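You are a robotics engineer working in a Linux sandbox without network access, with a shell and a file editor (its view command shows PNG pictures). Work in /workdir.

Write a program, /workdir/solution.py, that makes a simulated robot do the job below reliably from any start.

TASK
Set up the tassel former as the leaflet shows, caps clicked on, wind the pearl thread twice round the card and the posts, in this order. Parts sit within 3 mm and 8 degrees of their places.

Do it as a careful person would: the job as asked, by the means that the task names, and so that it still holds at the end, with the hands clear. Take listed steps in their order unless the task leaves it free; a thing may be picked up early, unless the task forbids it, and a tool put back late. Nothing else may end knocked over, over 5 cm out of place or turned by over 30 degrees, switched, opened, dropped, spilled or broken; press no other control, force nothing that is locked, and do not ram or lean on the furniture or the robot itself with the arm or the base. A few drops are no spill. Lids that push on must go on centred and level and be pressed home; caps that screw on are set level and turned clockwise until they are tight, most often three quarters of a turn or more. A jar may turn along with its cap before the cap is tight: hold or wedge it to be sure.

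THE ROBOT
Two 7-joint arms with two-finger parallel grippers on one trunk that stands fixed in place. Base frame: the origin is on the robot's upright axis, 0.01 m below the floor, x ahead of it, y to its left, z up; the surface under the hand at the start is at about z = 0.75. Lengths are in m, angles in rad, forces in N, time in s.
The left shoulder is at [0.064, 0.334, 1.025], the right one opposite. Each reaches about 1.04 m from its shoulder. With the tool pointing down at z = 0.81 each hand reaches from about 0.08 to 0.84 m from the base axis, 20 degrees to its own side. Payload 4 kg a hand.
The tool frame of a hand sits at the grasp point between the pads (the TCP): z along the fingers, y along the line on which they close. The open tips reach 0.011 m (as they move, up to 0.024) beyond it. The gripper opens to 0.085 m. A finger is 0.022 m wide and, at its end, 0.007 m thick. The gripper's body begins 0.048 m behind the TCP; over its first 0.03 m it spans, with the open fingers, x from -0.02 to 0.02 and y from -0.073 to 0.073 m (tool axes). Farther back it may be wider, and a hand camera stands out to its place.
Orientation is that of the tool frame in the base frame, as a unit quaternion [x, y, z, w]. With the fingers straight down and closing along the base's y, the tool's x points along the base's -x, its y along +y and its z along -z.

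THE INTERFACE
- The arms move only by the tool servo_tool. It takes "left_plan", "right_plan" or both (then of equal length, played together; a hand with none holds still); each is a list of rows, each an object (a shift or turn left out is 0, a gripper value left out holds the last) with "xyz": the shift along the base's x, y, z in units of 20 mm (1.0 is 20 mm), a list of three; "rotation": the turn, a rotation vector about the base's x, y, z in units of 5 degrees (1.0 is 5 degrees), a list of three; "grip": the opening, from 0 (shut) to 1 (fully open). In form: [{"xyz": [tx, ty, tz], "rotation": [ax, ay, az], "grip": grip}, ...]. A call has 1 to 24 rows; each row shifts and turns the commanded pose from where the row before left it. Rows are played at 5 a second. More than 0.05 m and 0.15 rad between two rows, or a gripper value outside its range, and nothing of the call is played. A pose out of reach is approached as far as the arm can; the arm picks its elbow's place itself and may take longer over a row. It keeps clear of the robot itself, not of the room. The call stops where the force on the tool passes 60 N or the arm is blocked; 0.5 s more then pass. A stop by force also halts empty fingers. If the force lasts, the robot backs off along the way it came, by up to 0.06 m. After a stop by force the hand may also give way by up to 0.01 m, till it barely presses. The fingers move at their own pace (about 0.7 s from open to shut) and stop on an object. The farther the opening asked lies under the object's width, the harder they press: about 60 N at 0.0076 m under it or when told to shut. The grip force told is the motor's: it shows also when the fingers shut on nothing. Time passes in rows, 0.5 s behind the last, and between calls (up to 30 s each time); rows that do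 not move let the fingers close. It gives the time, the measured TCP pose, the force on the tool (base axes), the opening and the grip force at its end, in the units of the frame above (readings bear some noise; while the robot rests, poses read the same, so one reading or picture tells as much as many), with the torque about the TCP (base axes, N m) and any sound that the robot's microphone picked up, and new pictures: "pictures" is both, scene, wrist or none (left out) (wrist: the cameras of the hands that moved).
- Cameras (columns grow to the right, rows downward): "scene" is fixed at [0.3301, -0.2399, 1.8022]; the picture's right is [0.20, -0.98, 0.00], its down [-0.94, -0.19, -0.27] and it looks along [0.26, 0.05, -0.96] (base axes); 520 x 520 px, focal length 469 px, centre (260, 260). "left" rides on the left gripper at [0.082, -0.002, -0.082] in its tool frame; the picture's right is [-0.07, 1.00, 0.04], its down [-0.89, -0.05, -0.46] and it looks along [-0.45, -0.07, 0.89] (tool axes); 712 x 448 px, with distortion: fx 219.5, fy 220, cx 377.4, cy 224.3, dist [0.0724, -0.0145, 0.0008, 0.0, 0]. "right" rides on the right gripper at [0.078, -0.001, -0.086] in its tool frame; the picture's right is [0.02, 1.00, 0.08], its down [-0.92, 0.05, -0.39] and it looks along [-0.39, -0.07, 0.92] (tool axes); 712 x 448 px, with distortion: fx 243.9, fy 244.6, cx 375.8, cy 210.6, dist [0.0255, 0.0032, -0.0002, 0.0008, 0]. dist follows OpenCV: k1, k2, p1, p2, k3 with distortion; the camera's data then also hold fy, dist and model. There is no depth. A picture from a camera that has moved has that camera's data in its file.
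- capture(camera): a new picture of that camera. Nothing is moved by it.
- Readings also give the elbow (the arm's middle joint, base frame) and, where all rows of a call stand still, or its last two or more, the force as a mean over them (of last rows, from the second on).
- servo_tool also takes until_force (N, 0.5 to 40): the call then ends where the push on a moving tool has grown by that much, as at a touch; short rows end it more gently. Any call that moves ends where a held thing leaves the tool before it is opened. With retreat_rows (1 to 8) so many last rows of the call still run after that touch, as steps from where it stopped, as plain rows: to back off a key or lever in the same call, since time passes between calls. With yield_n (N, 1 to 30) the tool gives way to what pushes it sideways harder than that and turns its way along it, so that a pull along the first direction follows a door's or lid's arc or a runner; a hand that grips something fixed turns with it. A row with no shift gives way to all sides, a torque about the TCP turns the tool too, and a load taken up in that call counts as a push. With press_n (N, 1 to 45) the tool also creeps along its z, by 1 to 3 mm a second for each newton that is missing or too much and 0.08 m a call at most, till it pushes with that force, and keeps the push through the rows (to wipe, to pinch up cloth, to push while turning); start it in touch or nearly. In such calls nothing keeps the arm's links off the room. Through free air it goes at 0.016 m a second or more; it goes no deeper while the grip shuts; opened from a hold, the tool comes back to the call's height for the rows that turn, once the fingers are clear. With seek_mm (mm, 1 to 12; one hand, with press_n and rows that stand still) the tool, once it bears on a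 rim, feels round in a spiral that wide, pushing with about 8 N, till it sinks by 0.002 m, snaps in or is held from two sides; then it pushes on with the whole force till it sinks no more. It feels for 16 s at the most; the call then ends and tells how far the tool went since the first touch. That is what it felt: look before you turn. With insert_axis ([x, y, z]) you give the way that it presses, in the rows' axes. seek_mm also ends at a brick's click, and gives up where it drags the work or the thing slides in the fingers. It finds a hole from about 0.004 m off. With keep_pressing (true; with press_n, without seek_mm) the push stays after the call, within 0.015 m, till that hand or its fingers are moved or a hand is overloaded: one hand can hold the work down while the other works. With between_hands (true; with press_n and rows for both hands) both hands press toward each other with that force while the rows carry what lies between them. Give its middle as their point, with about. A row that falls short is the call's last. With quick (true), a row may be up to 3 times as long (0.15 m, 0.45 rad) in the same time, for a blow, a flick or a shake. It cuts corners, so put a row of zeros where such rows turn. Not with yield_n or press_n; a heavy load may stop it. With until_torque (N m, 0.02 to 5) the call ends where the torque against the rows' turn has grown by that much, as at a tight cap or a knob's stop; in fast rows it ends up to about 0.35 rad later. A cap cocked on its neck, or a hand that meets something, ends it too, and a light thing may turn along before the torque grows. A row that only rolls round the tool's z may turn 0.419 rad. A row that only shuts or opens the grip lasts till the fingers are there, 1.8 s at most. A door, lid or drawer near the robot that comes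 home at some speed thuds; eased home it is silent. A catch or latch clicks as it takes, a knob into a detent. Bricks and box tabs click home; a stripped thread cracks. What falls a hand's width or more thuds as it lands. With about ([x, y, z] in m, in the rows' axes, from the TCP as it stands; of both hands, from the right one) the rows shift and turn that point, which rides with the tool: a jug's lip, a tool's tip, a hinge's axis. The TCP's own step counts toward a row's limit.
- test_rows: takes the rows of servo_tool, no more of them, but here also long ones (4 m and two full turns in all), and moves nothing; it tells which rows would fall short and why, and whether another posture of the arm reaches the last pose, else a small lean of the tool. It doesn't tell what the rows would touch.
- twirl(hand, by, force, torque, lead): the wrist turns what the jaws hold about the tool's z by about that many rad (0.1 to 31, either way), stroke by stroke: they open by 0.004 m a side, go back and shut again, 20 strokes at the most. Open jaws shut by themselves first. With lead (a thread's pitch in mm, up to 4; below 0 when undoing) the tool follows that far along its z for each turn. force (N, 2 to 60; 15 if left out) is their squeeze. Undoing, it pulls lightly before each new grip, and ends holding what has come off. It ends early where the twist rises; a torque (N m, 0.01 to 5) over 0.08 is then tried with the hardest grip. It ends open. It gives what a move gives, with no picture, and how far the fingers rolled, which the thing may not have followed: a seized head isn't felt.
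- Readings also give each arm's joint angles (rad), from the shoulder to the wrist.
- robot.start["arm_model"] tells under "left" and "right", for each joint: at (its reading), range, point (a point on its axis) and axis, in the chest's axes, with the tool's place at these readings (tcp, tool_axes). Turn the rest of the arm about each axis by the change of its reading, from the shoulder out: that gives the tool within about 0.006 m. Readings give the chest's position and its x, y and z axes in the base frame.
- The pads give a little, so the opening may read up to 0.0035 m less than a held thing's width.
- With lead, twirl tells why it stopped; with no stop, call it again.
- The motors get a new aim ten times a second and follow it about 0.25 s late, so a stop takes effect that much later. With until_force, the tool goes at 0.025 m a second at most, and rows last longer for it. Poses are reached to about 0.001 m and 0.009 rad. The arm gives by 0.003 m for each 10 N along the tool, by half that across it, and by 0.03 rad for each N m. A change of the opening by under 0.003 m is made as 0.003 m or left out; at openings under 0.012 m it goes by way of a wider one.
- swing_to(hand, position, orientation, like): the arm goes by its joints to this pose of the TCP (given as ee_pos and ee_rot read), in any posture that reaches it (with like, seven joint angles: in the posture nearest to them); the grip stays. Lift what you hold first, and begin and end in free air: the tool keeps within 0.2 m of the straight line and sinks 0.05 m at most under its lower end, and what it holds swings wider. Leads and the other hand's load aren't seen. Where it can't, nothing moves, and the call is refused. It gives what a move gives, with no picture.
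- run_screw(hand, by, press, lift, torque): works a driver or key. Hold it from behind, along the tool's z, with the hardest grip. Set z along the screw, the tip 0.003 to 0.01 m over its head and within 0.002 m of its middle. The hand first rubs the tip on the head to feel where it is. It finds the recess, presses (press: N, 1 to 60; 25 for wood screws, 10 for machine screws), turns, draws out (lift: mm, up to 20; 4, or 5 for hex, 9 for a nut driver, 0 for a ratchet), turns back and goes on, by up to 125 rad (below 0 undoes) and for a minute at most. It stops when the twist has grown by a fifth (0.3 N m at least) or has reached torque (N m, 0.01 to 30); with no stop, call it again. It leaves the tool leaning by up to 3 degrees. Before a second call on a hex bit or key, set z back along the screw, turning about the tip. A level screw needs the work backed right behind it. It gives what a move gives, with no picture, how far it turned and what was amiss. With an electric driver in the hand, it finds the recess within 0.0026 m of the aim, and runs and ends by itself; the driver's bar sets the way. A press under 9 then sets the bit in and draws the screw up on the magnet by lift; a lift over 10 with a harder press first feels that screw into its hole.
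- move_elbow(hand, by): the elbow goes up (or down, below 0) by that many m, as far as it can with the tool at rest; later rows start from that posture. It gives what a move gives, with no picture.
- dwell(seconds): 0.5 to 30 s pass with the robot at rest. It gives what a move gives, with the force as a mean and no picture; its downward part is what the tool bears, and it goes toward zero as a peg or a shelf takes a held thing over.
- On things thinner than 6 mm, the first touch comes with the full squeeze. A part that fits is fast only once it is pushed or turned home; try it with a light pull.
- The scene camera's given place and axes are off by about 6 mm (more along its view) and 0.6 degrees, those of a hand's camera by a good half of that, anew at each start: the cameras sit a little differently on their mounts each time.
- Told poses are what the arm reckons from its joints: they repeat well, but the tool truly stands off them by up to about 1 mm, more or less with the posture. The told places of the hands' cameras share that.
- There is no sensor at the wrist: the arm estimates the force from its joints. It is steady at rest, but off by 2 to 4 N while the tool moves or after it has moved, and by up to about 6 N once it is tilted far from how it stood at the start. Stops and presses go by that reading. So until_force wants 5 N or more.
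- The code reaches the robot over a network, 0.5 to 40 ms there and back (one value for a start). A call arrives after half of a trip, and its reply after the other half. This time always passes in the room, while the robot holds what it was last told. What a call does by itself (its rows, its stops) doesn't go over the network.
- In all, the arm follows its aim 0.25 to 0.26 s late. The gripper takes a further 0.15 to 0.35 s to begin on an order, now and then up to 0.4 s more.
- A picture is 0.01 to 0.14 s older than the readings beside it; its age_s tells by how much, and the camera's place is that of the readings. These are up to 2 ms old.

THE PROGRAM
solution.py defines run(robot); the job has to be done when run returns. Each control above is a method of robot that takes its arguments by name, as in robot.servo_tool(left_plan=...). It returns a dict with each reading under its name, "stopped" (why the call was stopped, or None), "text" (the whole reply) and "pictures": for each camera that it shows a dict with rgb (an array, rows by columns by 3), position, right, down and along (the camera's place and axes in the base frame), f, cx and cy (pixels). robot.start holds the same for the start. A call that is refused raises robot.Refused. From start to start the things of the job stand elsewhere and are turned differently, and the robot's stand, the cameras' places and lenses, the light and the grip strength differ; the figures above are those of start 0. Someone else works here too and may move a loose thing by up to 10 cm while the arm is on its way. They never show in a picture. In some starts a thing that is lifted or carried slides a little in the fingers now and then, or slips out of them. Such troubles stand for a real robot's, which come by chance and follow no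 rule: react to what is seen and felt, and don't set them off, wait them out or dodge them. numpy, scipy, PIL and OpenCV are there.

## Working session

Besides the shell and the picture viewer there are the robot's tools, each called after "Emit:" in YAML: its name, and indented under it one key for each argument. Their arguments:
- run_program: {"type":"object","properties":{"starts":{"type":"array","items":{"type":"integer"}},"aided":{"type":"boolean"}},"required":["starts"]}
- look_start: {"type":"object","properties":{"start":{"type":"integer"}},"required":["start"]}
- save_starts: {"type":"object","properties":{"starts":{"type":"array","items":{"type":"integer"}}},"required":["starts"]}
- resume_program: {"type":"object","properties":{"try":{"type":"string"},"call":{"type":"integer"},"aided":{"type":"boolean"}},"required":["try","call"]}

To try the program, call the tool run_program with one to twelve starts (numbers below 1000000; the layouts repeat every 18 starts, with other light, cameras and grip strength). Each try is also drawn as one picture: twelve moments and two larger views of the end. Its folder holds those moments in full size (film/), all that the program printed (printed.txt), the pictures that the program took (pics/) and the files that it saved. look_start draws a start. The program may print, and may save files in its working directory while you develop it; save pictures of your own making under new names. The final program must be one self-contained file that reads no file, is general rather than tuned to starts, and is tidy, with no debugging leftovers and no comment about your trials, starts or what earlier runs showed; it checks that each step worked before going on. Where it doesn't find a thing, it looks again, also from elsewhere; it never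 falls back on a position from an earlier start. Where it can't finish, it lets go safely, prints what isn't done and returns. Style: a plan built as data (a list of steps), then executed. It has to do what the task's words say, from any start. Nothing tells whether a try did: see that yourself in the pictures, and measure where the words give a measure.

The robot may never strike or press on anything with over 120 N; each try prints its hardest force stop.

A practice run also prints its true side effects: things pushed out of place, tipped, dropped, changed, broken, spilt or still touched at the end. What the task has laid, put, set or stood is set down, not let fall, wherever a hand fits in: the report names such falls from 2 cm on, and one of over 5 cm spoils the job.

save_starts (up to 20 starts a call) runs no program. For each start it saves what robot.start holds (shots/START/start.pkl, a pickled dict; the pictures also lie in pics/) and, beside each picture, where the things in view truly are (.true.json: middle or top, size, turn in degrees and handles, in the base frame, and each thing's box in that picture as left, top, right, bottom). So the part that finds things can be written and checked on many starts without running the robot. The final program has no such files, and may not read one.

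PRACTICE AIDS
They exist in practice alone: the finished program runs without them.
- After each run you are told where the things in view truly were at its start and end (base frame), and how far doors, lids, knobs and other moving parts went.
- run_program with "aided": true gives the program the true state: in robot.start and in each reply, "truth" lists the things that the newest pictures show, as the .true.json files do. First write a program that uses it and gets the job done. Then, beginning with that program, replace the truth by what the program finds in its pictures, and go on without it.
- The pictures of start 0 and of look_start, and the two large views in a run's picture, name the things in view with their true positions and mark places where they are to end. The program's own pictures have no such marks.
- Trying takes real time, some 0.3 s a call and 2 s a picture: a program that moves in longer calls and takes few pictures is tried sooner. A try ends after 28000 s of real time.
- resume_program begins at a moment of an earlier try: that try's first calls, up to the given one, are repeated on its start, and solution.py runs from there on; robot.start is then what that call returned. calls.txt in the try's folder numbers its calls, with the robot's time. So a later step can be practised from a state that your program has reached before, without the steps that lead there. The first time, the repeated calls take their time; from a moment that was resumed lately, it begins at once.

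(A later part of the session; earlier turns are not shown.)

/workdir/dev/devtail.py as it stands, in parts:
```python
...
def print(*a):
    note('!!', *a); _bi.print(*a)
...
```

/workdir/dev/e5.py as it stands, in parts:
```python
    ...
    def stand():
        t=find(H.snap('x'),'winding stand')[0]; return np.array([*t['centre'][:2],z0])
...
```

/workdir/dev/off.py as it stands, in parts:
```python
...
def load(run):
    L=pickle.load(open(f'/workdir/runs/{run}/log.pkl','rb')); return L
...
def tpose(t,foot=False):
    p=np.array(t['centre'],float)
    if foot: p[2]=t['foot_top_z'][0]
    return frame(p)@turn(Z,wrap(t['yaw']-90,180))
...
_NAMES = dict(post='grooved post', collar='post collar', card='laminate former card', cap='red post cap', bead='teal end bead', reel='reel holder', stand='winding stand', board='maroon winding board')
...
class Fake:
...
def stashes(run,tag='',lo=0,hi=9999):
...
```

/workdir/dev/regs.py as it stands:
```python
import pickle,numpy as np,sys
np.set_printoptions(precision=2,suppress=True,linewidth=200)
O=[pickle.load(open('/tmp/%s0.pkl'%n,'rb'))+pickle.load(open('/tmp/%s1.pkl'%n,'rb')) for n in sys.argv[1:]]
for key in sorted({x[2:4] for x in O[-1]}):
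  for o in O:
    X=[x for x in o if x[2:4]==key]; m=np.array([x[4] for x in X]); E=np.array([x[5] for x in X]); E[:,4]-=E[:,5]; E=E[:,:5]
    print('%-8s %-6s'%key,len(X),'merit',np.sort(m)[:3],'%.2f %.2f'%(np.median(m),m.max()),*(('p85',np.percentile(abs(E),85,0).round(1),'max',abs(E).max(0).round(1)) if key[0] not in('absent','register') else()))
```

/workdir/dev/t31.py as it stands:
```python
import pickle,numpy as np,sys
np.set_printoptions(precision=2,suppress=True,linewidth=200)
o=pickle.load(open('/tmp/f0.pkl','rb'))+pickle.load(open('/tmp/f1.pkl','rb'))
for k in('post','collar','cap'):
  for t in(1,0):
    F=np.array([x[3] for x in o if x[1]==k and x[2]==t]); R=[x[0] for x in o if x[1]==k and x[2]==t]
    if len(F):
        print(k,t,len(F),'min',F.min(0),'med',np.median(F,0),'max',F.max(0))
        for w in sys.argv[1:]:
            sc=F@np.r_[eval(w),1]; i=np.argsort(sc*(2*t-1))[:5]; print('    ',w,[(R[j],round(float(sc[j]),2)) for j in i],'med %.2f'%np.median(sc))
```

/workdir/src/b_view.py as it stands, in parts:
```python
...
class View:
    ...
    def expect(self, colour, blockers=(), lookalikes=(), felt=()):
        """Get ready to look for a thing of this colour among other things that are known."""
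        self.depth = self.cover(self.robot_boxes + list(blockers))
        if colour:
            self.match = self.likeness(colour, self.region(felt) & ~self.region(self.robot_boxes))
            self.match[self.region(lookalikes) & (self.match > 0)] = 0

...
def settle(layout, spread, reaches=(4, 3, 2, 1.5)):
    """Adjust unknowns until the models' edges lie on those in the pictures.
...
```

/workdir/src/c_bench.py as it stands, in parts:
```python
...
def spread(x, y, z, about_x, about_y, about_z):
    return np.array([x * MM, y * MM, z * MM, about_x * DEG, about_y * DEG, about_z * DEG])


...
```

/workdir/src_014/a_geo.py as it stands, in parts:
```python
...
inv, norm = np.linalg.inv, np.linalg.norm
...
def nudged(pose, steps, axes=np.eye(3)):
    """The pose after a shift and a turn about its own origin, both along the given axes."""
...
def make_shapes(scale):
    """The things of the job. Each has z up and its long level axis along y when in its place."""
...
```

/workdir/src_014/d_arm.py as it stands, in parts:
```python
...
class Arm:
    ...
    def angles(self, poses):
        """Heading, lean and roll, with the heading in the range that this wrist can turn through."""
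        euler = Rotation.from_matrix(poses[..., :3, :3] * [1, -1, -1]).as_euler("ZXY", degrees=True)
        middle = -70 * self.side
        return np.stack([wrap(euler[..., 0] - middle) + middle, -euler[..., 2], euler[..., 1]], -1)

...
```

```bash
cd /workdir/dev; cat /tmp/bash_jobs.1000/155d5dd0ef77/std*; grep -v "register\|watch\|plan\|wind\|over" ../runs/014_start41/log.txt | cut -c1-130 | sed -n '9,200p'
```

```text
absent   cap    53 merit [-0.47 -0.46 -0.45] -0.38 0.00
absent   cap    53 merit [-0.65 -0.64 -0.64] -0.49 -0.02
absent   card   19 merit [0.   0.09 0.09] 0.15 0.24
absent   card   19 merit [0.07 0.15 0.21] 0.34 0.48
absent   collar 59 merit [-0.08 -0.04 -0.04] 0.03 0.11
absent   collar 59 merit [-0.2  -0.15 -0.15] 0.00 0.12
absent   post   21 merit [-0.39 -0.33 -0.32] -0.23 -0.02
absent   post   20 merit [-0.62 -0.6  -0.58] -0.53 -0.29
held     cap    41 merit [0.54 0.57 0.58] 0.72 0.94 p85 [0.7 1.1 1.7 0.  4.4] max [1.2 1.6 2.6 0.  6.9]
held     cap    41 merit [0.55 0.56 0.58] 0.66 0.78 p85 [0.7 1.2 1.8 0.  4.7] max [1.1 1.6 2.4 0.  7. ]
held     card   25 merit [0.5  0.54 0.54] 0.68 0.79 p85 [0.8 0.8 1.1 0.7 0.8] max [1.6 1.2 1.8 1.8 1.8]
held     card   25 merit [0.52 0.53 0.55] 0.64 0.75 p85 [0.7 0.8 1.1 0.8 0.8] max [1.3 1.2 1.9 1.9 1.8]
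held     collar 51 merit [0.53 0.57 0.59] 0.74 0.86 p85 [0.6 0.6 0.9 0.5 1.7] max [1.2 1.4 1.4 0.8 8.2]
held     collar 51 merit [0.51 0.59 0.63] 0.72 0.82 p85 [0.6 0.7 1.  0.5 1.3] max [1.5 1.5 8.  0.9 7.3]
held     post   56 merit [0.48 0.5  0.51] 0.64 0.76 p85 [0.7 0.7 1.7 0.8 0.6] max [ 1.   0.9 14.8  1.7  1.8]
held     post   56 merit [0.54 0.55 0.55] 0.68 0.81 p85 [0.7 0.7 1.9 0.6 0.6] max [ 0.9  1.  15.1  1.4  1.8]
inspect  bead   46 merit [-0.42 -0.3  -0.19] 1.11 1.23 p85 [ 1.3  1.6  1.3  0.  91.8] max [49.9  5.3  2.1  0.  94.4]
inspect  bead   46 merit [-0.45 -0.43 -0.4 ] 0.93 1.05 p85 [ 2.   2.1  1.3  0.  91.7] max [46.2 12.5  3.1  0.  95. ]
inspect  cap    56 merit [-0.62 -0.47  0.17] 0.94 1.15 p85 [ 68.5 324.2 101.6   0.    5. ] max [156.  571.3 137.7   0.   19.4]
inspect  cap    56 merit [-0.68 -0.48 -0.07] 0.99 1.16 p85 [ 62.6 320.3 101.2   0.    4.6] max [155.3 576.3 138.1   0.   93. ]
inspect  card   24 merit [0.47 0.48 0.48] 0.59 0.65 p85 [ 14.4 371.9  95.3  10.2  89.8] max [ 14.6 372.1  95.8  10.3  90. ]
inspect  card   24 merit [0.31 0.31 0.32] 0.70 0.81 p85 [ 14.4 371.9  95.3  10.2  89.7] max [ 14.7 372.1  95.7  10.2  89.9]
inspect  collar 53 merit [-0.56 -0.54 -0.11] 0.69 1.02 p85 [1.  1.5 1.3 0.6 1.2] max [108.6 188.3   9.2  88.6   9.7]
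inspect  collar 53 merit [-0.64 -0.61 -0.1 ] 0.74 0.97 p85 [1.  1.5 1.4 0.6 1.1] max [108.8 187.5   9.8  88.3   7.7]
inspect  post   42 merit [0.72 0.78 0.8 ] 0.91 1.03 p85 [0.9 1.  0.6 0.7 0.2] max [3.8 2.1 1.2 3.7 0.5]
inspect  post   42 merit [0.75 0.83 0.83] 0.98 1.11 p85 [0.9 1.  0.7 0.7 0.3] max [3.8 2.1 1.2 4.6 0.5]
register stand  171 merit [0.52 0.53 0.54] 0.68 0.89
register stand  171 merit [0.49 0.51 0.52] 0.64 0.87
seated   cap    37 merit [1.04 1.05 1.05] 1.14 1.21 p85 [0.5 0.4 0.4 0.  0. ] max [1.  0.5 1.5 0.  1. ]
seated   cap    37 merit [0.89 0.91 0.92] 0.97 1.02 p85 [0.6 0.4 0.4 0.  0. ] max [1.1 0.5 1.6 0.  1. ]
seated   card   24 merit [0.15 0.16 0.16] 0.41 0.54 p85 [0.6 1.5 1.  0.  0. ] max [0.8 2.3 1.4 0.  0. ]
seated   card   24 merit [0.41 0.43 0.43] 0.57 0.74 p85 [0.5 2.2 1.7 0.  0. ] max [1.  2.8 2.4 0.  0. ]
seated   collar 38 merit [0.34 0.34 0.36] 0.41 0.51 p85 [0.5 0.6 0.4 0.  0. ] max [0.9 0.8 0.5 0.  0. ]
seated   collar 38 merit [0.47 0.47 0.49] 0.53 0.62 p85 [0.5 0.6 0.3 0.  0. ] max [0.8 0.8 0.5 0.  0. ]
seated   post   42 merit [0.69 0.76 0.77] 0.84 0.98 p85 [0.3 0.3 0.6 0.  0. ] max [0.5 0.6 0.6 0.  0. ]
seated   post   42 merit [0.75 0.79 0.79] 0.91 1.06 p85 [0.4 0.3 0.5 0.  0. ] max [ 0.5  0.5 14.3  0.   1. ]
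#36 survey bead [0.98 0.91] <1.9 3.2 0.3 y-0 t89/0>
#37 == right post in its socket
#41 inspect post [0.94] <3.1 1.6 0.5 y1 t0/0>
#45  gap 17.7 17.7 [0.27 -0.95 -0.39]
#51  held [-0.36 -0.31 0.58] [-0.25 -0.01 -0.02] <2.3 0.9 -0.3 y1 t0/0> [0.35 0.58]
#53  lower [0 0] 6 left 1.68 entry 19.7 [-0.16 0.25] [2.0 2.6 -0.90]
#61  SEATED post <2.6 2.1 -0.7 y-0 t0/0> [-0.26 0.05 0.24] [0.82]
#61 == left post in its socket
#65 inspect post [0.87] <3.8 0.9 0.2 y0 t0/0>
#69  gap 17.7 17.7 [0.01 0.25 -0.22]
#74  held [0.02 0.16 -1.86] [-0.29 0.02 -0.08] <1.9 0.9 0.6 y1 t1/1> [0.43 0.71]
#76  lower [0 0] 6 left 21.5 entry 19.7 [0.40 -0.09] [1.00 1.80 1.10]
#80  held [0.31 -0.02 0.03] [-0.12 -0.65 -0.11] <2.6 1.4 1.0 y0 t1/0> [0.34 0.70]
#82  lower [0 0] 6 left 20.5 entry 19.7 [-0.65 0.26] [2.8 3.0 -2.4]
#85  lower [0 1.10] 6 left 21.5 entry 19.7 [0.52 0.41] [2.3 2.3 -2.3]
#88  lower [0 -1.10] 6 left 21.6 entry 19.7 [0.38 -0.69] [3.1 1.90 -0.70]
#91  lower [1.30 0] 6 left 21.7 entry 19.7 [0.41 0.25] [1.60 1.40 0.70]
#94  lower [-1.30 0] 6 left 1.95 entry 19.7 [0.59 -0.13] [3.9 2.4 1.40]
#101  SEATED post <2.7 2.0 -0.4 y0 t0/0> [-0.33 -0.19 0.33] [0.87]
#101 == collar on the right post
#105 inspect collar [0.70] <2.0 3.4 -0.6 y0 t1/0>
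#109  gap 36.3 36.7 [-0.04 0.56 1.31]
#114  held [0.20 -0.09 -0.11] [0.19 -0.41 0.00] <2.3 1.0 -0.3 y-0 t0/0> [0.76 0.18]
#117  lower [0 0] 6 left -0.11 entry 90.7 [0.64 0.51] [2.5 2.0 4.6]
#124  SEATED collar <3.5 2.3 -0.5 y-0 t0/0> [0.48 0.34 -0.03] [0.44]
#124 == collar on the left post
#128 inspect collar [0.47] <1.8 3.4 0.4 y-0 t22/22>
#128  search [0.47 0.40 0.17 0.16 0.15] <1.8 3.4 0.3 y-0 t22/22>
#132  gap 36.9 36.7 [0.18 -0.09 -0.15]
#137  held [-1.19 -0.05 0.92] [0.16 -1.15 0.17] <2.4 0.6 -0.9 y0 t1/0> [0.75 0.09]
#139  lower [0 0] 6 left 85.3 entry 90.7 [0.84 0.64] [3.2 2.0 0.50]
#140  lower [0 0] 10 left 84.8 entry 90.7 [0.24 -0.26] [2.1 1.50 -0.80]
#141  lower [0 0] 15 left 2.4 entry 90.7 [-0.86 0.54] [1.70 1.90 8.9]
#148  SEATED collar <3.7 2.1 -0.5 y-0 t1/0> [-0.81 0.41 -0.18] [0.53]
#148 == card in the grooves
#155 inspect card [0.53] <4.7 -0.3 -0.9 y-3 t1/3>
#155  search [0.57 0.46 0.02 0.01 -0.03] <5.4 -0.6 -1.6 y-2 t0/3>
#159  gap 2.1 1.97 [-2.6 1.10 0.25]
#164  held [1.19 0.19 -0.34] [-0.38 0.31 -0.22] <1.7 1.7 -0.0 y-2 t1/0> [0.01 0.24]
#167  held [-0.30 0.55 0.25] [0.27 -0.13 0.00] <2.6 2.0 -0.3 y-1 t0/1> [0.02 0.32]
#170  lower [0 0] 6 left 0.09 entry 78.9 [0.27 0.02] [-0.30 0.10 6.6]
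#179  SEATED card <3.3 0.2 -1.6 y-0 t1/0> [-0.04 -1.85 -1.42] [0.34]
#179 == cap clicked on the right post
#188 inspect cap [0.93 0.88 0.77 0.82 0.79] <3.3 0.1 -2.5 y0 t4/0>
#192  gap 23.1 23.7 [0.42 -0.30 0.73]
#194    heard/stop thud stopped in row 7 (right hand): the held thing left the tool;
#194 !! cap clicked on the right post: the cap slipped out of the fingers
#199  SEATED cap <-14.7 188.3 122.6 y-0 t0/90> [-2.3 -0.59 -0.48] [-0.36]
#206 inspect cap [0.82 0.85 0.76 0.70 0.68] <1.8 2.7 -1.8 y0 t6/0>
#210  gap 23.7 23.7 [-0.33 -0.36 0.14]
#216  held [0.77 0.07 -0.11] [-0.15 -0.17 -0.23] <3.0 2.3 -1.2 y0 t1/5> [0.64 0.29]
#218  lower [0 0] 6 left 2.6 entry 8.9 [-0.11 -0.16] [-1.50 1.10 0.60]
#220  click None [1.00 1.30 -0.10] [-1.80 -1.10 3.4] stopped in row 12 (right hand): the force on the tool changed by as much as w
#221  click None [-0.10 -0.10 0.00] [0.00 0.10 3.9] stopped in row 9 (right hand): the force on the tool changed by as much as was
#230  SEATED cap <3.6 2.3 -0.6 y-0 t1/0> [0.72 0.43 1.53] [1.10]
#234  gap 23.7 23.7 [0.14 0.17 0.03]
#239  held [-1.18 -0.30 1.23] [-0.10 -0.17 0.20] <1.5 1.8 -2.8 y-0 t0/0> [0.82 0.14]
#241  lower [0 0] 6 left -0.21 entry 8.9 [-0.21 -0.11] [2.4 0.10 5.1]
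#243    heard/stop snap stopped in row 12 (right hand): the force on the tool change
#243  click snap [0.00 0.20 -1.30] [0.60 -0.20 4.4] stopped in row 12 (right hand): the force on the tool changed by as much as wa
#252  SEATED cap <3.6 1.9 -0.6 y0 t0/0> [0.40 0.12 0.58] [1.09]
#252 == cap clicked on the left post
#259 hunt cap [1.00 0.87 0.93 0.95 0.88 0.87] <4.5 2.3 -2.3 y0 t96/90>
#266 inspect cap [0.83 0.95 0.68 0.73 0.71] <3.2 1.4 -0.8 y-0 t80/90>
#270  gap 23.1 23.7 [1.10 -2.3 0.95]
#289 inspect cap [0.86 0.91 0.75 0.82 0.76] <1.0 -0.3 -0.6 y0 t5/0>
#294  gap 22.5 23.7 [0.22 -0.36 0.08]
#301  held [-1.53 -0.08 2.7] [0.01 -0.11 0.33] <-0.0 1.3 -2.9 y0 t1/4> [0.74 0.22]
#304  held [0.22 -0.06 0.04] [0.08 -0.48 -0.11] <0.4 1.4 -3.0 y0 t0/5> [0.75 0.28]
#306  lower [0 0] 6 left 0.10 entry 8.9 [1.05 0.47] [-1.00 1.00 6.9]
#308  click None [5.0 -0.90 0.50] [-3.0 -0.60 6.4] stopped in row 13 (right hand): the force on the tool changed by as much as was
#309  click None [1.60 0.00 0.10] [-2.7 0.70 6.8] stopped in row 9 (right hand): the force on the tool changed by as much as was a
#320  SEATED cap <2.4 -0.2 -2.1 y-0 t0/0> [1.05 0.53 0.38] [1.09]
#320 == thread wound twice round
#326 inspect bead [1.12] <1.9 1.2 -0.4 y0 t91/0>
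#330  gap 18.0 17.7 [-0.61 -0.06 0.04]
#343 inspect bead [1.14] <0.5 -0.4 -2.1 y0 t88/0>
#343 !! thread wound twice round: the fingers cannot get at the bead
#350 inspect bead [1.12] <2.1 2.5 -0.3 y0 t89/0>
#355  gap 17.7 17.7 [0.07 -0.47 -0.19]
#370  lay 0.88 [-0.07 -0.09 0.01] [-38.2 20.0 0.00]
#380 inspect bead [1.14] <3.3 2.8 -0.9 y0 t91/0>
#387  WOUND -853.3 2 {-1: [2, 2, 2, 2, 3, 2, 2, 2, 2, 2], 1: [2, 2, 2, 2, 2, 3, 1, 1, 1, 0]}
#387 == hands clear
#388 !! The former is set up and the thread is wound twice round it.
#388 END clock 887.0 cpu 107.2 wall 1303.6
```

```bash
cd /workdir/runs; for d in 01[2-4]_start*; do grep -h "held\|lower\|click \|snap\|SEATED cap" $d/log.txt | awk -v d=$d '/held/{h=$0; sub(/.*</,"<",h); sub(/>.*/,">",h)} /lower/{l=$7} / click /{printf "%s %s left %s %s %s %s %s\n", substr(d,10),h,l,$3,$4,$5,$6}' ; done | column -c 200; grep -h -A1 "heard/stop snap" 01[2-4]*/log.txt | grep -v "heard\|^--" | awk '{print $2}' | sort | uniq -c
```

```text
     42 click
      2 lowerbash: column: command not found
```

```bash
cd /workdir/dev; cat > t34.py <<'EOF'
# camera pose of each survey view from the true board
from off import *
from off import _NAMES
for run in sys.argv[1:]:
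  for s,job,V,part in stashes(run,'survey'):
    b=job.bench; tb=s['truth'][_NAMES['board']][1][0]; ts=s['truth'][_NAMES['stand']][1][0]; S=tpose(ts,True); B=tpose(tb); B[2,3]=S[2,3]
    print(run,'board err',(b.board-B)[:3,3]*1000,'stand err',(b.stand-S)[:3,3]*1000,Fake(run).R[V[3].n][2]['chest position'],Fake(run).R[V[3].n][2]['chest axes'][0])
    B[:3,:3]=b.board[:3,:3]; S[:3,:3]=b.stand[:3,:3]; sh=make_shapes(tb['size'][0]/.48)
    for v in V:
        v.expect(None)
        x=settle(lambda x:[(v,sh[n],inv(nudged(v.pose,x))@T) for n,T in(('board',B),('stand',S))],spread(5,5,5,1,1,1),(6,4,3,2,1.5,1.5))
        print('  ',job.right.angles(v.tool).round(),x/spread(1,1,1,1,1,1), Fake(run).R[v.n][2]['pictures']['right'].get('age_s'))
EOF
python3 t34.py 014_41 014_23
```

```text
Traceback (most recent call last):
  File "/workdir/dev/t34.py", line 7, in <module>
    print(run,'board err',(b.board-B)[:3,3]*1000,'stand err',(b.stand-S)[:3,3]*1000,Fake(run).R[V[3].n][2]['chest position'],Fake(run).R[V[3].n][2]['chest axes'][0])
                                                                                    ~~~~~~~~~~~~~~~~~~~~~~^^^^^^^^^^^^^^^^^^
KeyError: 'chest position'
```

```bash
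cd /workdir/runs; for d in 01[2-4]_start*; do grep -h "held\|lower\|click \|snap\|SEATED cap" $d/log.txt | awk -v d=$d '/ held /{h=$0; sub(/.* t/,"t",h); sub(/>.*/,"",h)} /lower/{l=$7} / click /{printf "%s %s L%s %s %s %s %s | ", substr(d,10),h,l,$3,$4,$5,$6}' ; echo; done;  grep -h -B1 -A4 "heard/stop snap" 01[2-4]*/log.txt | grep -B1 -A4 -P "snap (None|stopped in row [1-8] )" | cut -c1-120 | head -30; cd ../dev; sed -i "s/R\[V\[3\].n\]/R[0]/g" t34.py; python3 t34.py 014_41 014_23
```

```text
0 t1/1 L-0.08 None [1.30 1.20 -0.40] | 0 t1/1 L-0.08 None [0.70 1.40 0.10] | 0 t1/3 L0.89 snap [1.20 0.30 -1.70] | 
1 t2/2 L1.20 snap [0.80 0.70 -1.30] | 1 t1/3 L1.47 snap [1.10 1.30 -1.40] | 
14 t2/5 L1.07 snap [1.60 0.30 -1.70] | 14 t2/1 L1.40 snap [1.10 0.00 -1.80] | 



6 t1/1 L2.0 snap [2.8 0.60 -23.9] | 6 t2/1 L1.14 snap [1.50 -0.30 -28.2] | 
7 t1/3 L1.29 snap [2.5 2.1 -8.1] | 7 t0/2 L1.30 snap [2.9 1.90 -13.2] | 
10 t1/4 L0.93 snap [2.1 2.4 -22.8] | 10 t1/4 L1.33 snap [1.10 1.60 -21.4] | 
11 t0/4 L3.3 snap [2.7 2.3 -2.9] | 11 t2/2 L2.7 snap [3.1 3.3 -2.5] | 
12 t1/2 L0.26 snap [2.9 1.80 -1.80] | 12 t0/6 L1.19 snap [3.2 0.80 -2.3] | 
13 t3/1 L0.76 snap [1.20 1.30 -1.90] | 13 t0/5 L2.2 snap [2.4 1.30 -2.1] | 

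16 t1/1 L2.9 snap [1.40 2.0 -1.70] | 16 t1/0 L0.52 snap [2.0 2.1 -1.20] | 

18 t1/1 L0.46 snap [1.40 0.30 -1.30] | 18 t1/1 L1.08 snap [1.20 0.40 -1.70] | 
3 t0/3 L0.55 None [2.8 2.5 -21.0] | 3 t0/3 L0.55 snap [-0.70 2.8 -24.9] | 3 t1/1 L0.74 snap [1.70 1.80 -18.6] | 
4 t2/1 L2.9 snap [4.1 2.0 -1.80] | 4 t1/3 L2.3 snap [3.8 2.3 -2.6] | 
5 t1/3 L0.74 snap [2.0 2.6 -15.6] | 
9 t2/5 L3.5 snap [1.30 -0.80 -1.80] | 9 t0/7 L3.7 None [2.3 0.80 -0.60] | 9 t0/7 L3.7 None [3.0 1.00 -0.40] | 9 t2/1 L0.44 snap [0.20 -0.80 -1.20] | 
23 t0/5 L0.01 snap [1.60 1.70 -21.2] | 23 t1/5 L1.55 None [2.0 2.5 -14.1] | 23 t1/5 L1.55 None [0.70 0.30 -33.3] | 
25 t1/1 L1.09 snap [2.3 1.80 -1.20] | 25 t4/4 L2.2 snap [0.60 1.10 -1.20] | 

32 t0/2 L0.10 snap [2.1 1.70 -20.0] | 32 t1/2 L2.0 None [2.2 1.10 -25.6] | 32 t1/2 L2.0 snap [-0.30 2.0 -21.9] | 
33 t0/4 L2.0 snap [2.4 0.60 -1.80] | 33 t1/3 L1.70 snap [2.0 1.70 -1.90] | 
35 t2/2 L2.2 snap [4.1 2.1 -2.3] | 35 t0/1 L1.00 snap [2.3 1.60 -3.3] | 

41 t1/5 L2.6 None [1.00 1.30 -0.10] | 41 t1/5 L2.6 None [-0.10 -0.10 0.00] | 41 t0/0 L-0.21 snap [0.00 0.20 -1.30] | 41 t0/5 L0.10 None [5.0 -0.90 0.50] | 41 t0/5 L0.10 None [1.60 0.00 0.10] | 
43 t1/2 L0.81 snap [1.90 1.40 -1.20] | 43 t1/5 L3.2 snap [1.40 1.60 -1.60] | 
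54 t1/1 L-0.39 snap [2.0 1.00 -20.3] | 54 t1/1 L1.50 snap [2.3 1.90 -18.8] | 
#208  lower [0 0] 6 left 2.0 entry 8.6 [0.39 -0.52] [-0.40 0.90 -2.0]
#210    heard/stop snap None
#210  click snap [2.8 0.60 -23.9] [-3.1 1.50 18.3] None
#219  register <-0.1 0.2 -1.3 y-0 t0/0> [0.74 0.71]
#219  SEATED cap <0.8 0.7 -0.8 y0 t0/0> [0.05 -0.04 0.41] [1.11]
#219 == cap clicked on the left post
--
#241  lower [0 0] 6 left 1.14 entry 8.6 [0.71 0.53] [0.60 2.0 3.4]
#243    heard/stop snap None
#243  click snap [1.50 -0.30 -28.2] [-2.0 1.30 19.2] None
#253  register <-0.0 0.3 -1.2 y-1 t0/0> [0.67 0.68]
#253  SEATED cap <0.5 0.3 -0.5 y0 t0/0> [0.21 -0.47 0.60] [1.12]
#253 == thread wound twice round
--
#273  lower [0 0] 6 left 1.30 entry 8.4 [0.35 -0.26] [-0.90 -0.90 0.80]
#275    heard/stop snap None
#275  click snap [2.9 1.90 -13.2] [-0.70 -0.90 34.7] None
#283  register <1.0 0.3 -0.6 y-0 t0/0> [0.70 0.65]
#283  SEATED cap <1.9 0.6 -1.2 y0 t1/0> [0.21 -0.51 0.26] [1.16]
#283 == thread wound twice round
--
#190  lower [0 0] 6 left 0.93 entry 8.8 [0.99 0.07] [-2.2 0.20 0.10]
#192    heard/stop snap None
#192  click snap [2.1 2.4 -22.8] [-2.8 -1.10 25.4] None
#202  register <-0.6 0.4 -1.1 y0 t0/0> [0.74 0.63]
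#202  SEATED cap <-0.7 0.9 -1.3 y0 t0/0> [0.37 0.36 0.16] [1.14]
#202 == cap clicked on the left post
--
#223  lower [0 0] 6 left 1.33 entry 8.8 [0.20 0.13] [-1.70 1.50 0.10]
#225    heard/stop snap None
014_41 board err [ 2.81  1.63 -1.4 ] stand err [ 3.32  1.54 -1.4 ] [0.0, 0.0001, 1.0249] [1.0, 0.0, 0.0]
   [ 0. 26.  0.] [-3.7  -1.64 -0.02 -0.   -0.09 -0.03] 0.053
   [ 0. 38. -0.] [-2.69 -3.72 -0.09  0.14 -0.01 -0.05] 0.029
   [-16.  30.  -0.] [-3.88 -0.93 -0.13 -0.17 -0.29 -0.05] 0.051
   [80. 25.  0.] [-2.29 -2.54  0.41  0.11  0.16  0.13] 0.026
   [65. 32. -0.] [-2.22 -2.17  0.89  0.25 -0.04  0.16] 0.032
   [-0. 34.  0.] [-3.18 -2.57 -0.47  0.2  -0.06 -0.02] 0.041
   [ 0. 28.  0.] [-3.7  -1.41  0.32  0.05 -0.18 -0.01] 0.036
014_23 board err [-0.74  0.27 -1.91] stand err [-0.32 -0.01 -1.91] [0.0001, -0.0, 1.0247] [1.0, 0.0004, 0.0]
   [-0. 26. -0.] [-0.79  0.21  1.18 -0.15 -0.2  -0.03] 0.037
   [ 0. 34.  1.] [-0.88  0.26  2.1  -0.05 -0.26 -0.02] 0.03
   [-15.  30.  -0.] [-0.78  0.86  1.09 -0.14 -0.21  0.01] 0.049
   [80. 25.  0.] [ 0.43  0.02  1.47 -0.02 -0.11 -0.04] 0.043
   [65. 32.  0.] [-1.81  0.96  1.38 -0.13 -0.39  0.09] 0.036
   [ 0. 34. -0.] [-0.57 -0.42  1.65 -0.01 -0.22  0.04] 0.026
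   [-0. 28. -0.] [-0.57  0.51  1.99 -0.1  -0.23  0.  ] 0.04
```

```bash
cd /workdir/runs; grep -h "snap\|click \|SEATED cap" 014_start23/log.txt 012_start0/log.txt 013_start9/log.txt | cut -c1-120; cd ../dev; python3 - <<'EOF'
from off import *
R=Fake('014_41').R
for n in (220,308): print(R[n][2]['text'][:900]); print()
R=Fake('014_23').R
print([ (k) for k in R[-1][2]])
EOF
```

```text
#219    heard/stop snap None
#219  click snap [1.60 1.70 -21.2] [-3.0 0.00 33.4] None
#228  SEATED cap <-0.5 -0.6 -1.9 y-0 t1/0> [0.22 0.05 0.34] [1.19]
#247    heard/stop snap stopped in row 12 (right hand): the force on the tool change
#249  click None [2.0 2.5 -14.1] [-3.8 -0.50 38.3] None
#250  click None [0.70 0.30 -33.3] [-3.7 -1.60 45.3] None
#258  SEATED cap <-0.2 -0.9 -2.1 y-0 t0/0> [0.52 -0.47 0.12] [1.17]
#239  SEATED cap <112.2 109.7 115.2 y-0 t1/0> [-0.25 -1.58 -1.81] [-0.27]
#256    heard/stop snap stopped in row 12 (right hand): the force on the tool change
#258  click None [1.30 1.20 -0.40] [1.10 -1.00 1.60] stopped in row 11 (right hand): the force on the tool changed by as
#259  click None [0.70 1.40 0.10] [-0.10 -2.1 3.0] stopped in row 8 (right hand): the force on the tool changed by as mu
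#267  SEATED cap <0.2 0.3 -2.6 y0 t0/0> [0.14 -0.05 0.39] [1.06]
#294    heard/stop snap stopped in row 11 (right hand): the force on the tool change
#294  click snap [1.20 0.30 -1.70] [-0.30 -2.3 2.1] stopped in row 11 (right hand): the force on the tool changed by as 
#302  SEATED cap <0.3 -0.2 -2.9 y0 t0/0> [0.10 -0.21 0.07] [1.09]
#199  SEATED cap <128.7 56.8 136.0 y-0 t0/0> [0.47 -0.67 1.30] [-0.33]
#218  SEATED cap <128.3 57.4 136.3 y-0 t0/0> [0.26 -0.08 1.65] [-0.32]
#241    heard/stop snap stopped in row 11 (right hand): the force on the tool change
#241  click snap [1.30 -0.80 -1.80] [-2.3 -3.8 3.4] stopped in row 11 (right hand): the force on the tool changed by as 
#252  SEATED cap <1.0 -0.2 -1.1 y-0 t0/0> [0.54 0.02 0.27] [1.04]
#276  click None [2.3 0.80 -0.60] [-1.90 -4.2 5.2] stopped in row 10 (right hand): the force on the tool changed by as m
#277  click None [3.0 1.00 -0.40] [-4.8 -2.9 4.7] stopped in row 8 (right hand): the force on the tool changed by as muc
#286  SEATED cap <1.3 -0.7 -1.5 y-0 t1/0> [0.19 0.03 1.11] [1.08]
#299    heard/stop snap stopped in row 11 (right hand): the force on the tool change
#299  click snap [0.20 -0.80 -1.20] [-1.20 -4.8 4.4] stopped in row 11 (right hand): the force on the tool changed by as
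#309  SEATED cap <1.4 -0.6 -1.3 y0 t1/0> [0.42 0.08 0.23] [1.05]
clock: 493.9
left_ee_pos: [0.6614, -0.031, 0.9088]
left_ee_rot: [0.822, -0.381, 0.383, 0.178]
left_ft_force: [1.9, -1.8, -0.4]
left_wrist_torque: [0.01, 0.13, -0.06]
left_finger_gap: 0.0852
left_grasp_force: 0.0
left_joint angles: [-0.29, 1.395, -1.58, 1.677, 1.934, 0.833, -0.735]
left_elbow: [0.452, 0.4589, 1.1051]
right_ee_pos: [0.6779, -0.2275, 0.9114]
right_ee_rot: [0.864, 0.472, 0.154, -0.086]
right_ft_force: [-1.8, -1.1, 3.4]
right_wrist_torque: [0.21, -0.15, 0.04]
right_finger_gap: 0.0237
right_grasp_force: 78.5
right_joint angles: [-0.522, 1.183, -1.468, 1.276, 1.072, 1.246, 0.279]
right_elbow: [0.3899, -0.5331, 1.1892]
right joints allow a turn about the tool's z of: [4.538, -2.793]
chest position: [-0.0001, 0.0001, 1.0249]
chest axes: [[1.0, 0.0, 0.0001], [0.0, 1.0, 0.0], [-0.0001, 0.0, 1.0]]
stopped in row 12 (right hand): the force on the tool changed by as much as was asked;

clock: 689.0
left_ee_pos: [0.6388, -0.0498, 0.8907]
left_ee_rot: [0.801, -0.373, 0.425, 0.197]
left_ft_force: [1.9, -2.6, 0.4]
left_wrist_torque: [0.13, 0.15, -0.04]
left_finger_gap: 0.0852
left_grasp_force: 0.0
left_joint angles: [-0.288, 1.428, -1.496, 1.808, 2.241, 0.766, -1.023]
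left_elbow: [0.455, 0.459, 1.0908]
right_ee_pos: [0.6996, -0.1712, 0.9096]
right_ee_rot: [0.797, 0.589, 0.119, -0.066]
right_ft_force: [-3.0, -0.6, 6.4]
right_wrist_torque: [-0.11, 0.03, -0.07]
right_finger_gap: 0.0225
right_grasp_force: 76.8
right_joint angles: [0.459, 0.915, 0.764, 1.077, -0.873, 1.306, 1.553]
right_elbow: [0.364, -0.187, 1.278]
right joints allow a turn about the tool's z of: [4.712, -2.443]
chest position: [-0.0002, 0.0001, 1.0249]
chest axes: [[1.0, 0.0, 0.0002], [0.0, 1.0, 0.0], [-0.0002, 0.0, 1.0]]
stopped in row 13 (right hand): the force on the tool changed by as much as was asked; t

['stopped', 'text', 'clock', 'left_ee_pos', 'left_ee_rot', 'left_ft_force', 'left_mean force', 'left_wrist_torque', 'left_finger_gap', 'left_grasp_force', 'left_joint angles', 'left_elbow', 'right_ee_pos', 'right_ee_rot', 'right_ft_force', 'right_mean force', 'right_wrist_torque', 'right_finger_gap', 'right_grasp_force', 'right_joint angles', 'right_elbow', "right joints allow a turn about the tool's z of", 'chest position', 'chest axes', 'truth', 'pictures']
```

```bash
cd /workdir/dev; cat > regd.py <<'EOF'
import pickle,numpy as np,sys
np.set_printoptions(precision=1,suppress=True,linewidth=200)
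A,B=[{x[:4]:x[4:] for x in pickle.load(open('/tmp/%s0.pkl'%n,'rb'))+pickle.load(open('/tmp/%s1.pkl'%n,'rb'))} for n in sys.argv[1:]]
for k in B:
    if k in A and k[2] not in('absent','register'):
        a,b=A[k][1],B[k][1]
        if (abs(a-b)[:3].max()>1.8 or abs(a-b)[3:].max()>6 or (k[2]=='held' and abs(b[:3]).max()>3) or (k[2]=='inspect' and 0.2<B[k][0]<0.55)): print(*k,'%.2f'%A[k][0],a,'%.2f'%B[k][0],b)
EOF
python3 regd.py a b
```

```text
013_12 290 inspect bead 1.04 [ 0.7 -0.3 -1.   0.  90.5 67. ] -0.35 [18.6 -4.6 -0.3  0.  92.6 67. ]
013_12 182 seated card 0.46 [ 0.1 -0.5 -1.   0.   1.   1. ] 0.74 [ 1.  -2.8 -2.4  0.   1.   1. ]
013_4 252 inspect bead -0.42 [49.9 -2.4 -2.1 -0.  89.5 39. ] -0.43 [ 45.1 -10.9  -1.1   0.   92.8  39. ]
013_4 59 seated post 0.79 [ 0.3 -0.2  0.4  0.   1.   1. ] 0.90 [ 0.5 -0.2 14.3  0.   0.   1. ]
013_9 346 inspect bead -0.19 [15.5 -4.1  0.   0.  94.4  0. ] -0.40 [ 30.1 -12.5   0.8  -0.   91.2   0. ]
013_9 100 held collar 0.74 [ 0.3 -0.5  0.2 -0.1  2.3  1. ] 0.64 [ 0.5 -0.3  4.6 -0.1  8.1  1. ]
014_32 131 inspect collar -0.54 [ 40.2 -26.8   0.  -14.2   2.4   0. ] -0.64 [ 40.4 -25.3  -0.3  50.1   0.6   0. ]
014_41 266 inspect cap 0.95 [ 3.2  1.4 -0.8 -0.  79.7 90. ] 0.66 [ 4.6  3.2  0.2 -0.  12.3 90. ]
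014_41 137 held collar 0.60 [-0.7 -0.1  0.2  0.3  0.8  0. ] 0.51 [-1.5  0.1  8.   0.4  3.2  0. ]
014_54 138 inspect collar -0.11 [-36.6  56.6  -0.6  73.9   9.7   0. ] -0.10 [-31.5  55.9  -1.7  76.4   7.7   0. ]
013_13 281 inspect bead -0.30 [ 35.7   5.3   0.3   0.   86.3 113. ] -0.45 [ 46.2   0.1  -3.1  -0.   86.7 113. ]
013_13 72 held post 0.57 [ 0.3  0.1 14.8 -0.6  0.2  2. ] 0.64 [ 0.6 -0.2 15.1 -0.2  0.2  2. ]
013_13 75 held post 0.71 [ 1.  -0.8  7.7  0.1  0.8  1. ] 0.74 [ 0.6 -0.4  7.  -0.2  0.6  1. ]
013_13 83 held post 0.76 [ 0.  -0.3  3.5 -0.9  0.6  1. ] 0.78 [ 0.1 -0.4  3.2 -0.6  0.7  1. ]
013_16 224 held cap 0.91 [ 0.9  0.7  0.4 -0.   1.3  1. ] 0.75 [ 0.8  0.  -1.8 -0.   1.   1. ]
013_3 266 inspect bead 1.02 [ -0.8   0.5   0.1   0.   87.7 113. ] -0.38 [ 26.6   5.5   0.9   0.   87.4 113. ]
013_3 167 seated card 0.41 [ 0.  -2.3 -0.5  0.   1.   1. ] 0.57 [-0.6  0.3 -0.1  0.   1.   1. ]
013_5 283 inspect cap 0.17 [ -40.3 -410.5 -136.8   -0.     1.7    0. ] 0.04 [ -39.  -405.4 -135.2   -0.     1.4    0. ]
013_5 295 inspect cap 0.28 [ -96.2 -449.4 -135.8   -0.     2.3    0. ] 0.02 [ -78.  -464.3 -138.1   -0.     2.4    0. ]
013_5 314 inspect cap 0.35 [-155.5 -530.8 -134.7   -0.     3.5    0. ] 0.13 [-155.3 -530.3 -135.3   -0.    93.     0. ]
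013_5 334 inspect cap 0.38 [-155.8 -530.8 -135.1   -0.     2.5    0. ] 0.16 [-155.  -530.1 -135.9   -0.    88.6    0. ]
013_5 348 inspect cap 0.35 [-156.  -531.5 -135.3   -0.     1.7    0. ] 0.07 [-146.4 -524.  -137.1   -0.     0.9    0. ]
013_5 355 inspect cap 0.34 [-101.1 -571.3 -135.    -0.     1.9    0. ] -0.07 [-104.9 -576.3 -134.7   -0.     1.6    0. ]
013_5 361 inspect cap 0.28 [ -72.3 -554.1 -137.7   -0.     0.7    0. ] -0.01 [ -49.1 -538.4 -137.1   -0.     3.3    0. ]
013_5 373 inspect cap 0.37 [-155.7 -531.2 -135.    -0.     2.3    0. ] 0.11 [-144.1 -521.5 -138.1   -0.     3.4    0. ]
014_23 150 held collar 0.74 [-1.   0.2  0.3  0.4  9.2  1. ] 0.71 [-0.4  0.4  3.8  0.   0.9  1. ]
014_23 198 seated card 0.49 [-0.8 -0.3 -0.   0.   1.   1. ] 0.55 [-0.1 -2.1 -1.1  0.   1.   1. ]
014_27 224 inspect card 0.59 [-14.4 372.1 -95.4 -10.2  89.9   0. ] 0.31 [-14.4 372.1 -95.5 -10.2  89.9   0. ]
014_27 239 inspect card 0.60 [-14.6 371.9 -95.8 -10.3  90.    0. ] 0.32 [-14.7 371.9 -95.7 -10.2  89.7   0. ]
014_27 255 inspect card 0.60 [-14.6 372.  -95.3 -10.2  89.8   0. ] 0.33 [-14.6 372.  -95.3 -10.2  89.8   0. ]
014_27 270 inspect card 0.58 [-14.4 372.1 -95.3 -10.2  89.8   0. ] 0.32 [-14.4 372.1 -95.3 -10.2  89.9   0. ]
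014_27 285 inspect card 0.59 [-14.5 371.9 -95.6 -10.2  89.9   0. ] 0.31 [-14.5 371.9 -95.5 -10.2  89.9   0. ]
014_36 125 inspect collar 0.44 [-0.6 -0.3 -0.1 -0.   0.4  0. ] 0.42 [-0.6 -0.3 -0.1 -0.   0.9  0. ]
014_36 176 inspect collar 0.41 [-0.7 -0.1 -0.5 -0.   0.3  0. ] 0.40 [-0.7 -0.1 -0.4 -0.1  1.   0. ]
014_36 340 inspect collar 0.41 [-0.9  0.1 -0.2 -0.1  0.3  0. ] 0.39 [-0.9  0.1 -0.1 -0.1  1.   0. ]
014_43 222 inspect cap -0.62 [76.8 -7.7 -1.5 -0.   0.5  0. ] -0.68 [80.4 -0.6 -1.3 -0.   0.6  0. ]
014_43 287 inspect bead 1.11 [-1.2  0.3 -0.5 -0.  83.9  0. ] 0.92 [-0.9  0.4 -0.7  0.  95.   0. ]
```

```bash
cd /workdir/dev; python3 t31.py "[.35,.1,1,.42,.12]" "[.5,.15,.75,.4,.175]" "[.5,.15,1,.52,.25]" "[.2,.06,1.2,.43,.07]" | grep -v "^[a-z]" | cut -c1-150;  python3 reg.py "[.5,.15,.8,.44,.25]" 0 b & python3 reg.py "[.5,.15,.8,.44,.25]" 1 b; wait; python3 regd.py a b | grep -v "013_5\|014_27"; python3 regs.py b
```

```text
     [.35,.1,1,.42,.12] [('013_3', 0.6), ('013_15', 0.62), ('013_16', 0.62), ('014_36', 0.64), ('012_7', 0.65)] med 0.73
     [.5,.15,.75,.4,.175] [('013_3', 0.61), ('013_16', 0.62), ('013_15', 0.64), ('014_36', 0.66), ('013_9', 0.66)] med 0.74
     [.5,.15,1,.52,.25] [('013_3', 0.68), ('013_16', 0.69), ('013_15', 0.71), ('014_36', 0.73), ('013_9', 0.73)] med 0.82
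     [.2,.06,1.2,.43,.07] [('013_3', 0.58), ('013_15', 0.6), ('014_36', 0.61), ('013_16', 0.61), ('012_7', 0.62)] med 0.71
     [.35,.1,1,.42,.12] [('012_14', 0.39), ('013_10', 0.3), ('014_27', 0.3), ('014_32', 0.3), ('014_33', 0.28)] med 0.19
     [.5,.15,.75,.4,.175] [('012_14', 0.37), ('014_27', 0.32), ('014_32', 0.32), ('013_10', 0.31), ('011_8', 0.29)] med 0.22
     [.5,.15,1,.52,.25] [('012_14', 0.41), ('014_27', 0.36), ('014_32', 0.35), ('014_33', 0.34), ('013_10', 0.33)] med 0.26
     [.2,.06,1.2,.43,.07] [('012_14', 0.4), ('013_10', 0.29), ('014_32', 0.27), ('014_27', 0.27), ('014_33', 0.27)] med 0.16
     [.35,.1,1,.42,.12] [('014_36', 0.45), ('013_11', 0.51), ('013_13', 0.51), ('013_12', 0.52), ('013_11', 0.52)] med 0.63
     [.5,.15,.75,.4,.175] [('014_36', 0.43), ('013_11', 0.51), ('013_13', 0.52), ('013_11', 0.53), ('013_15', 0.54)] med 0.65
     [.5,.15,1,.52,.25] [('014_36', 0.48), ('013_11', 0.57), ('013_13', 0.59), ('013_15', 0.6), ('014_33', 0.61)] med 0.75
     [.2,.06,1.2,.43,.07] [('014_36', 0.46), ('013_12', 0.49), ('013_13', 0.49), ('013_11', 0.5), ('014_23', 0.5)] med 0.60
     [.35,.1,1,.42,.12] [('014_33', 0.3), ('013_15', 0.28), ('014_25', 0.28), ('012_1', 0.24), ('013_11', 0.22)] med 0.15
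     [.5,.15,.75,.4,.175] [('014_33', 0.31), ('013_15', 0.3), ('012_1', 0.27), ('012_6', 0.27), ('014_25', 0.25)] med 0.18
     [.5,.15,1,.52,.25] [('014_33', 0.34), ('013_15', 0.33), ('012_1', 0.29), ('012_6', 0.27), ('011_8', 0.27)] med 0.18
     [.2,.06,1.2,.43,.07] [('014_25', 0.29), ('014_33', 0.28), ('013_15', 0.26), ('013_11', 0.24), ('012_1', 0.21)] med 0.12
     [.35,.1,1,.42,.12] [('014_32', 0.72), ('012_1', 0.76), ('014_36', 0.76), ('013_11', 0.76), ('013_13', 0.78)] med 0.90
     [.5,.15,.75,.4,.175] [('014_32', 0.67), ('013_13', 0.77), ('014_41', 0.78), ('012_14', 0.8), ('012_1', 0.81)] med 0.94
     [.5,.15,1,.52,.25] [('014_32', 0.76), ('013_13', 0.87), ('014_41', 0.88), ('012_14', 0.91), ('012_1', 0.92)] med 1.07
     [.2,.06,1.2,.43,.07] [('014_36', 0.7), ('012_1', 0.71), ('013_11', 0.71), ('014_32', 0.74), ('012_0', 0.77)] med 0.86
013_12 290 inspect bead 1.04 [ 0.7 -0.3 -1.   0.  90.5 67. ] -0.30 [18.5 -4.6  0.1  0.  88.9 67. ]
013_4 252 inspect bead -0.42 [49.9 -2.4 -2.1 -0.  89.5 39. ] -0.42 [ 45.  -10.5  -0.9  -0.   82.7  39. ]
013_9 346 inspect bead -0.19 [15.5 -4.1  0.   0.  94.4  0. ] -0.38 [ 30.4 -11.7   0.2  -0.   91.7   0. ]
013_9 100 held collar 0.74 [ 0.3 -0.5  0.2 -0.1  2.3  1. ] 0.62 [ 0.3 -0.4  4.4 -0.3  9.3  1. ]
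014_35 153 inspect card 0.47 [ 0.6 -0.  -0.4  0.1  1.9  2. ] 0.54 [ 0.9  0.2 -0.5  0.2  1.4  2. ]
014_35 234 inspect cap -0.47 [-69.   65.3   0.2  -0.    1.5   0. ] -0.46 [-74.6  65.3  -0.   -0.    1.3   0. ]
014_54 138 inspect collar -0.11 [-36.6  56.6  -0.6  73.9   9.7   0. ] -0.12 [-36.8  59.4  -0.5  74.3  10.2   0. ]
013_13 281 inspect bead -0.30 [ 35.7   5.3   0.3   0.   86.3 113. ] -0.43 [ 38.6   0.8  -1.6  -0.   88.9 113. ]
013_13 72 held post 0.57 [ 0.3  0.1 14.8 -0.6  0.2  2. ] 0.61 [ 0.5 -0.4 11.9 -0.5  0.6  2. ]
013_13 75 held post 0.71 [ 1.  -0.8  7.7  0.1  0.8  1. ] 0.70 [ 0.6 -0.4  8.1 -0.2  0.6  1. ]
013_13 83 held post 0.76 [ 0.  -0.3  3.5 -0.9  0.6  1. ] 0.74 [-0.  -0.3  3.1 -0.5  0.6  1. ]
013_13 144 held collar 0.75 [ 0.2 -0.1 -1.4 -0.   5.9  1. ] 0.74 [ 0.4 -0.1  0.4 -0.4  0.3  1. ]
013_16 224 held cap 0.91 [ 0.9  0.7  0.4 -0.   1.3  1. ] 0.78 [ 0.8  0.  -1.7 -0.   1.1  1. ]
013_3 266 inspect bead 1.02 [ -0.8   0.5   0.1   0.   87.7 113. ] -0.33 [ 14.9   7.   -3.2   0.   85.7 113. ]
013_3 167 seated card 0.41 [ 0.  -2.3 -0.5  0.   1.   1. ] 0.48 [-0.6  0.3 -0.1  0.   1.   1. ]
014_36 125 inspect collar 0.44 [-0.6 -0.3 -0.1 -0.   0.4  0. ] 0.39 [-0.6 -0.3 -0.1 -0.   0.6  0. ]
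014_36 176 inspect collar 0.41 [-0.7 -0.1 -0.5 -0.   0.3  0. ] 0.37 [-0.7 -0.1 -0.4 -0.1  0.9  0. ]
014_36 340 inspect collar 0.41 [-0.9  0.1 -0.2 -0.1  0.3  0. ] 0.37 [-0.9  0.1 -0.1 -0.1  1.   0. ]
014_36 50 held post 0.58 [ 0.3 -0.5  0.6 -0.2  0.1  0. ] 0.61 [ 0.3 -0.5  2.5 -0.1  0.3  0. ]
014_43 287 inspect bead 1.11 [-1.2  0.3 -0.5 -0.  83.9  0. ] 0.95 [-0.9  0.5 -0.8  0.  92.   0. ]
absent   cap    53 merit [-0.54 -0.53 -0.53] -0.45 0.00
absent   card   19 merit [0.15 0.18 0.21] 0.27 0.39
absent   collar 59 merit [-0.15 -0.1  -0.09] 0.00 0.10
absent   post   21 merit [-0.48 -0.47 -0.47] -0.42 -0.21
held     cap    41 merit [0.55 0.57 0.57] 0.66 0.82 p85 [0.7 1.1 1.7 0.  4.3] max [1.1 1.5 2.2 0.  6.7]
held     card   25 merit [0.49 0.52 0.55] 0.63 0.74 p85 [0.8 0.8 1.1 0.8 0.8] max [1.4 1.2 1.7 1.6 1.8]
held     collar 51 merit [0.5  0.58 0.58] 0.70 0.79 p85 [0.6 0.7 0.9 0.5 1.9] max [1.1 1.3 4.4 1.  8.3]
held     post   56 merit [0.5  0.52 0.52] 0.63 0.75 p85 [0.7 0.7 1.8 0.6 0.6] max [ 0.9  1.2 11.9  1.6  1.4]
inspect  bead   46 merit [-0.43 -0.42 -0.38] 0.98 1.10 p85 [ 1.9  2.   1.4  0.  92.1] max [45.  11.7  3.2  0.  94.2]
inspect  cap    56 merit [-0.62 -0.46  0.04] 0.95 1.08 p85 [ 62.6 321.1 101.3   0.    4.7] max [156.1 574.8 136.9   0.   92.7]
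inspect  card   24 merit [0.4  0.41 0.41] 0.61 0.71 p85 [ 14.4 371.9  95.3  10.2  89.7] max [ 14.7 372.1  95.7  10.2  89.8]
inspect  collar 53 merit [-0.57 -0.56 -0.12] 0.69 0.95 p85 [1.  1.5 1.3 0.6 1.2] max [108.8 187.6   9.7  88.5  10.2]
inspect  post   42 merit [0.72 0.8  0.8 ] 0.92 1.04 p85 [0.9 1.  0.7 0.7 0.2] max [3.8 2.1 1.2 4.6 0.4]
register stand  171 merit [0.48 0.51 0.52] 0.64 0.85
seated   cap    37 merit [0.93 0.94 0.95] 1.02 1.06 p85 [0.6 0.4 0.4 0.  0. ] max [1.1 0.5 1.6 0.  1. ]
seated   card   24 merit [0.28 0.29 0.31] 0.49 0.64 p85 [0.5 1.6 1.6 0.  0. ] max [0.7 2.2 2.1 0.  0. ]
seated   collar 38 merit [0.4  0.41 0.42] 0.48 0.55 p85 [0.5 0.6 0.3 0.  0. ] max [0.8 0.8 0.5 0.  0. ]
seated   post   42 merit [0.72 0.73 0.76] 0.86 1.00 p85 [0.3 0.3 0.5 0.  0. ] max [0.5 0.5 0.7 0.  0. ]
```

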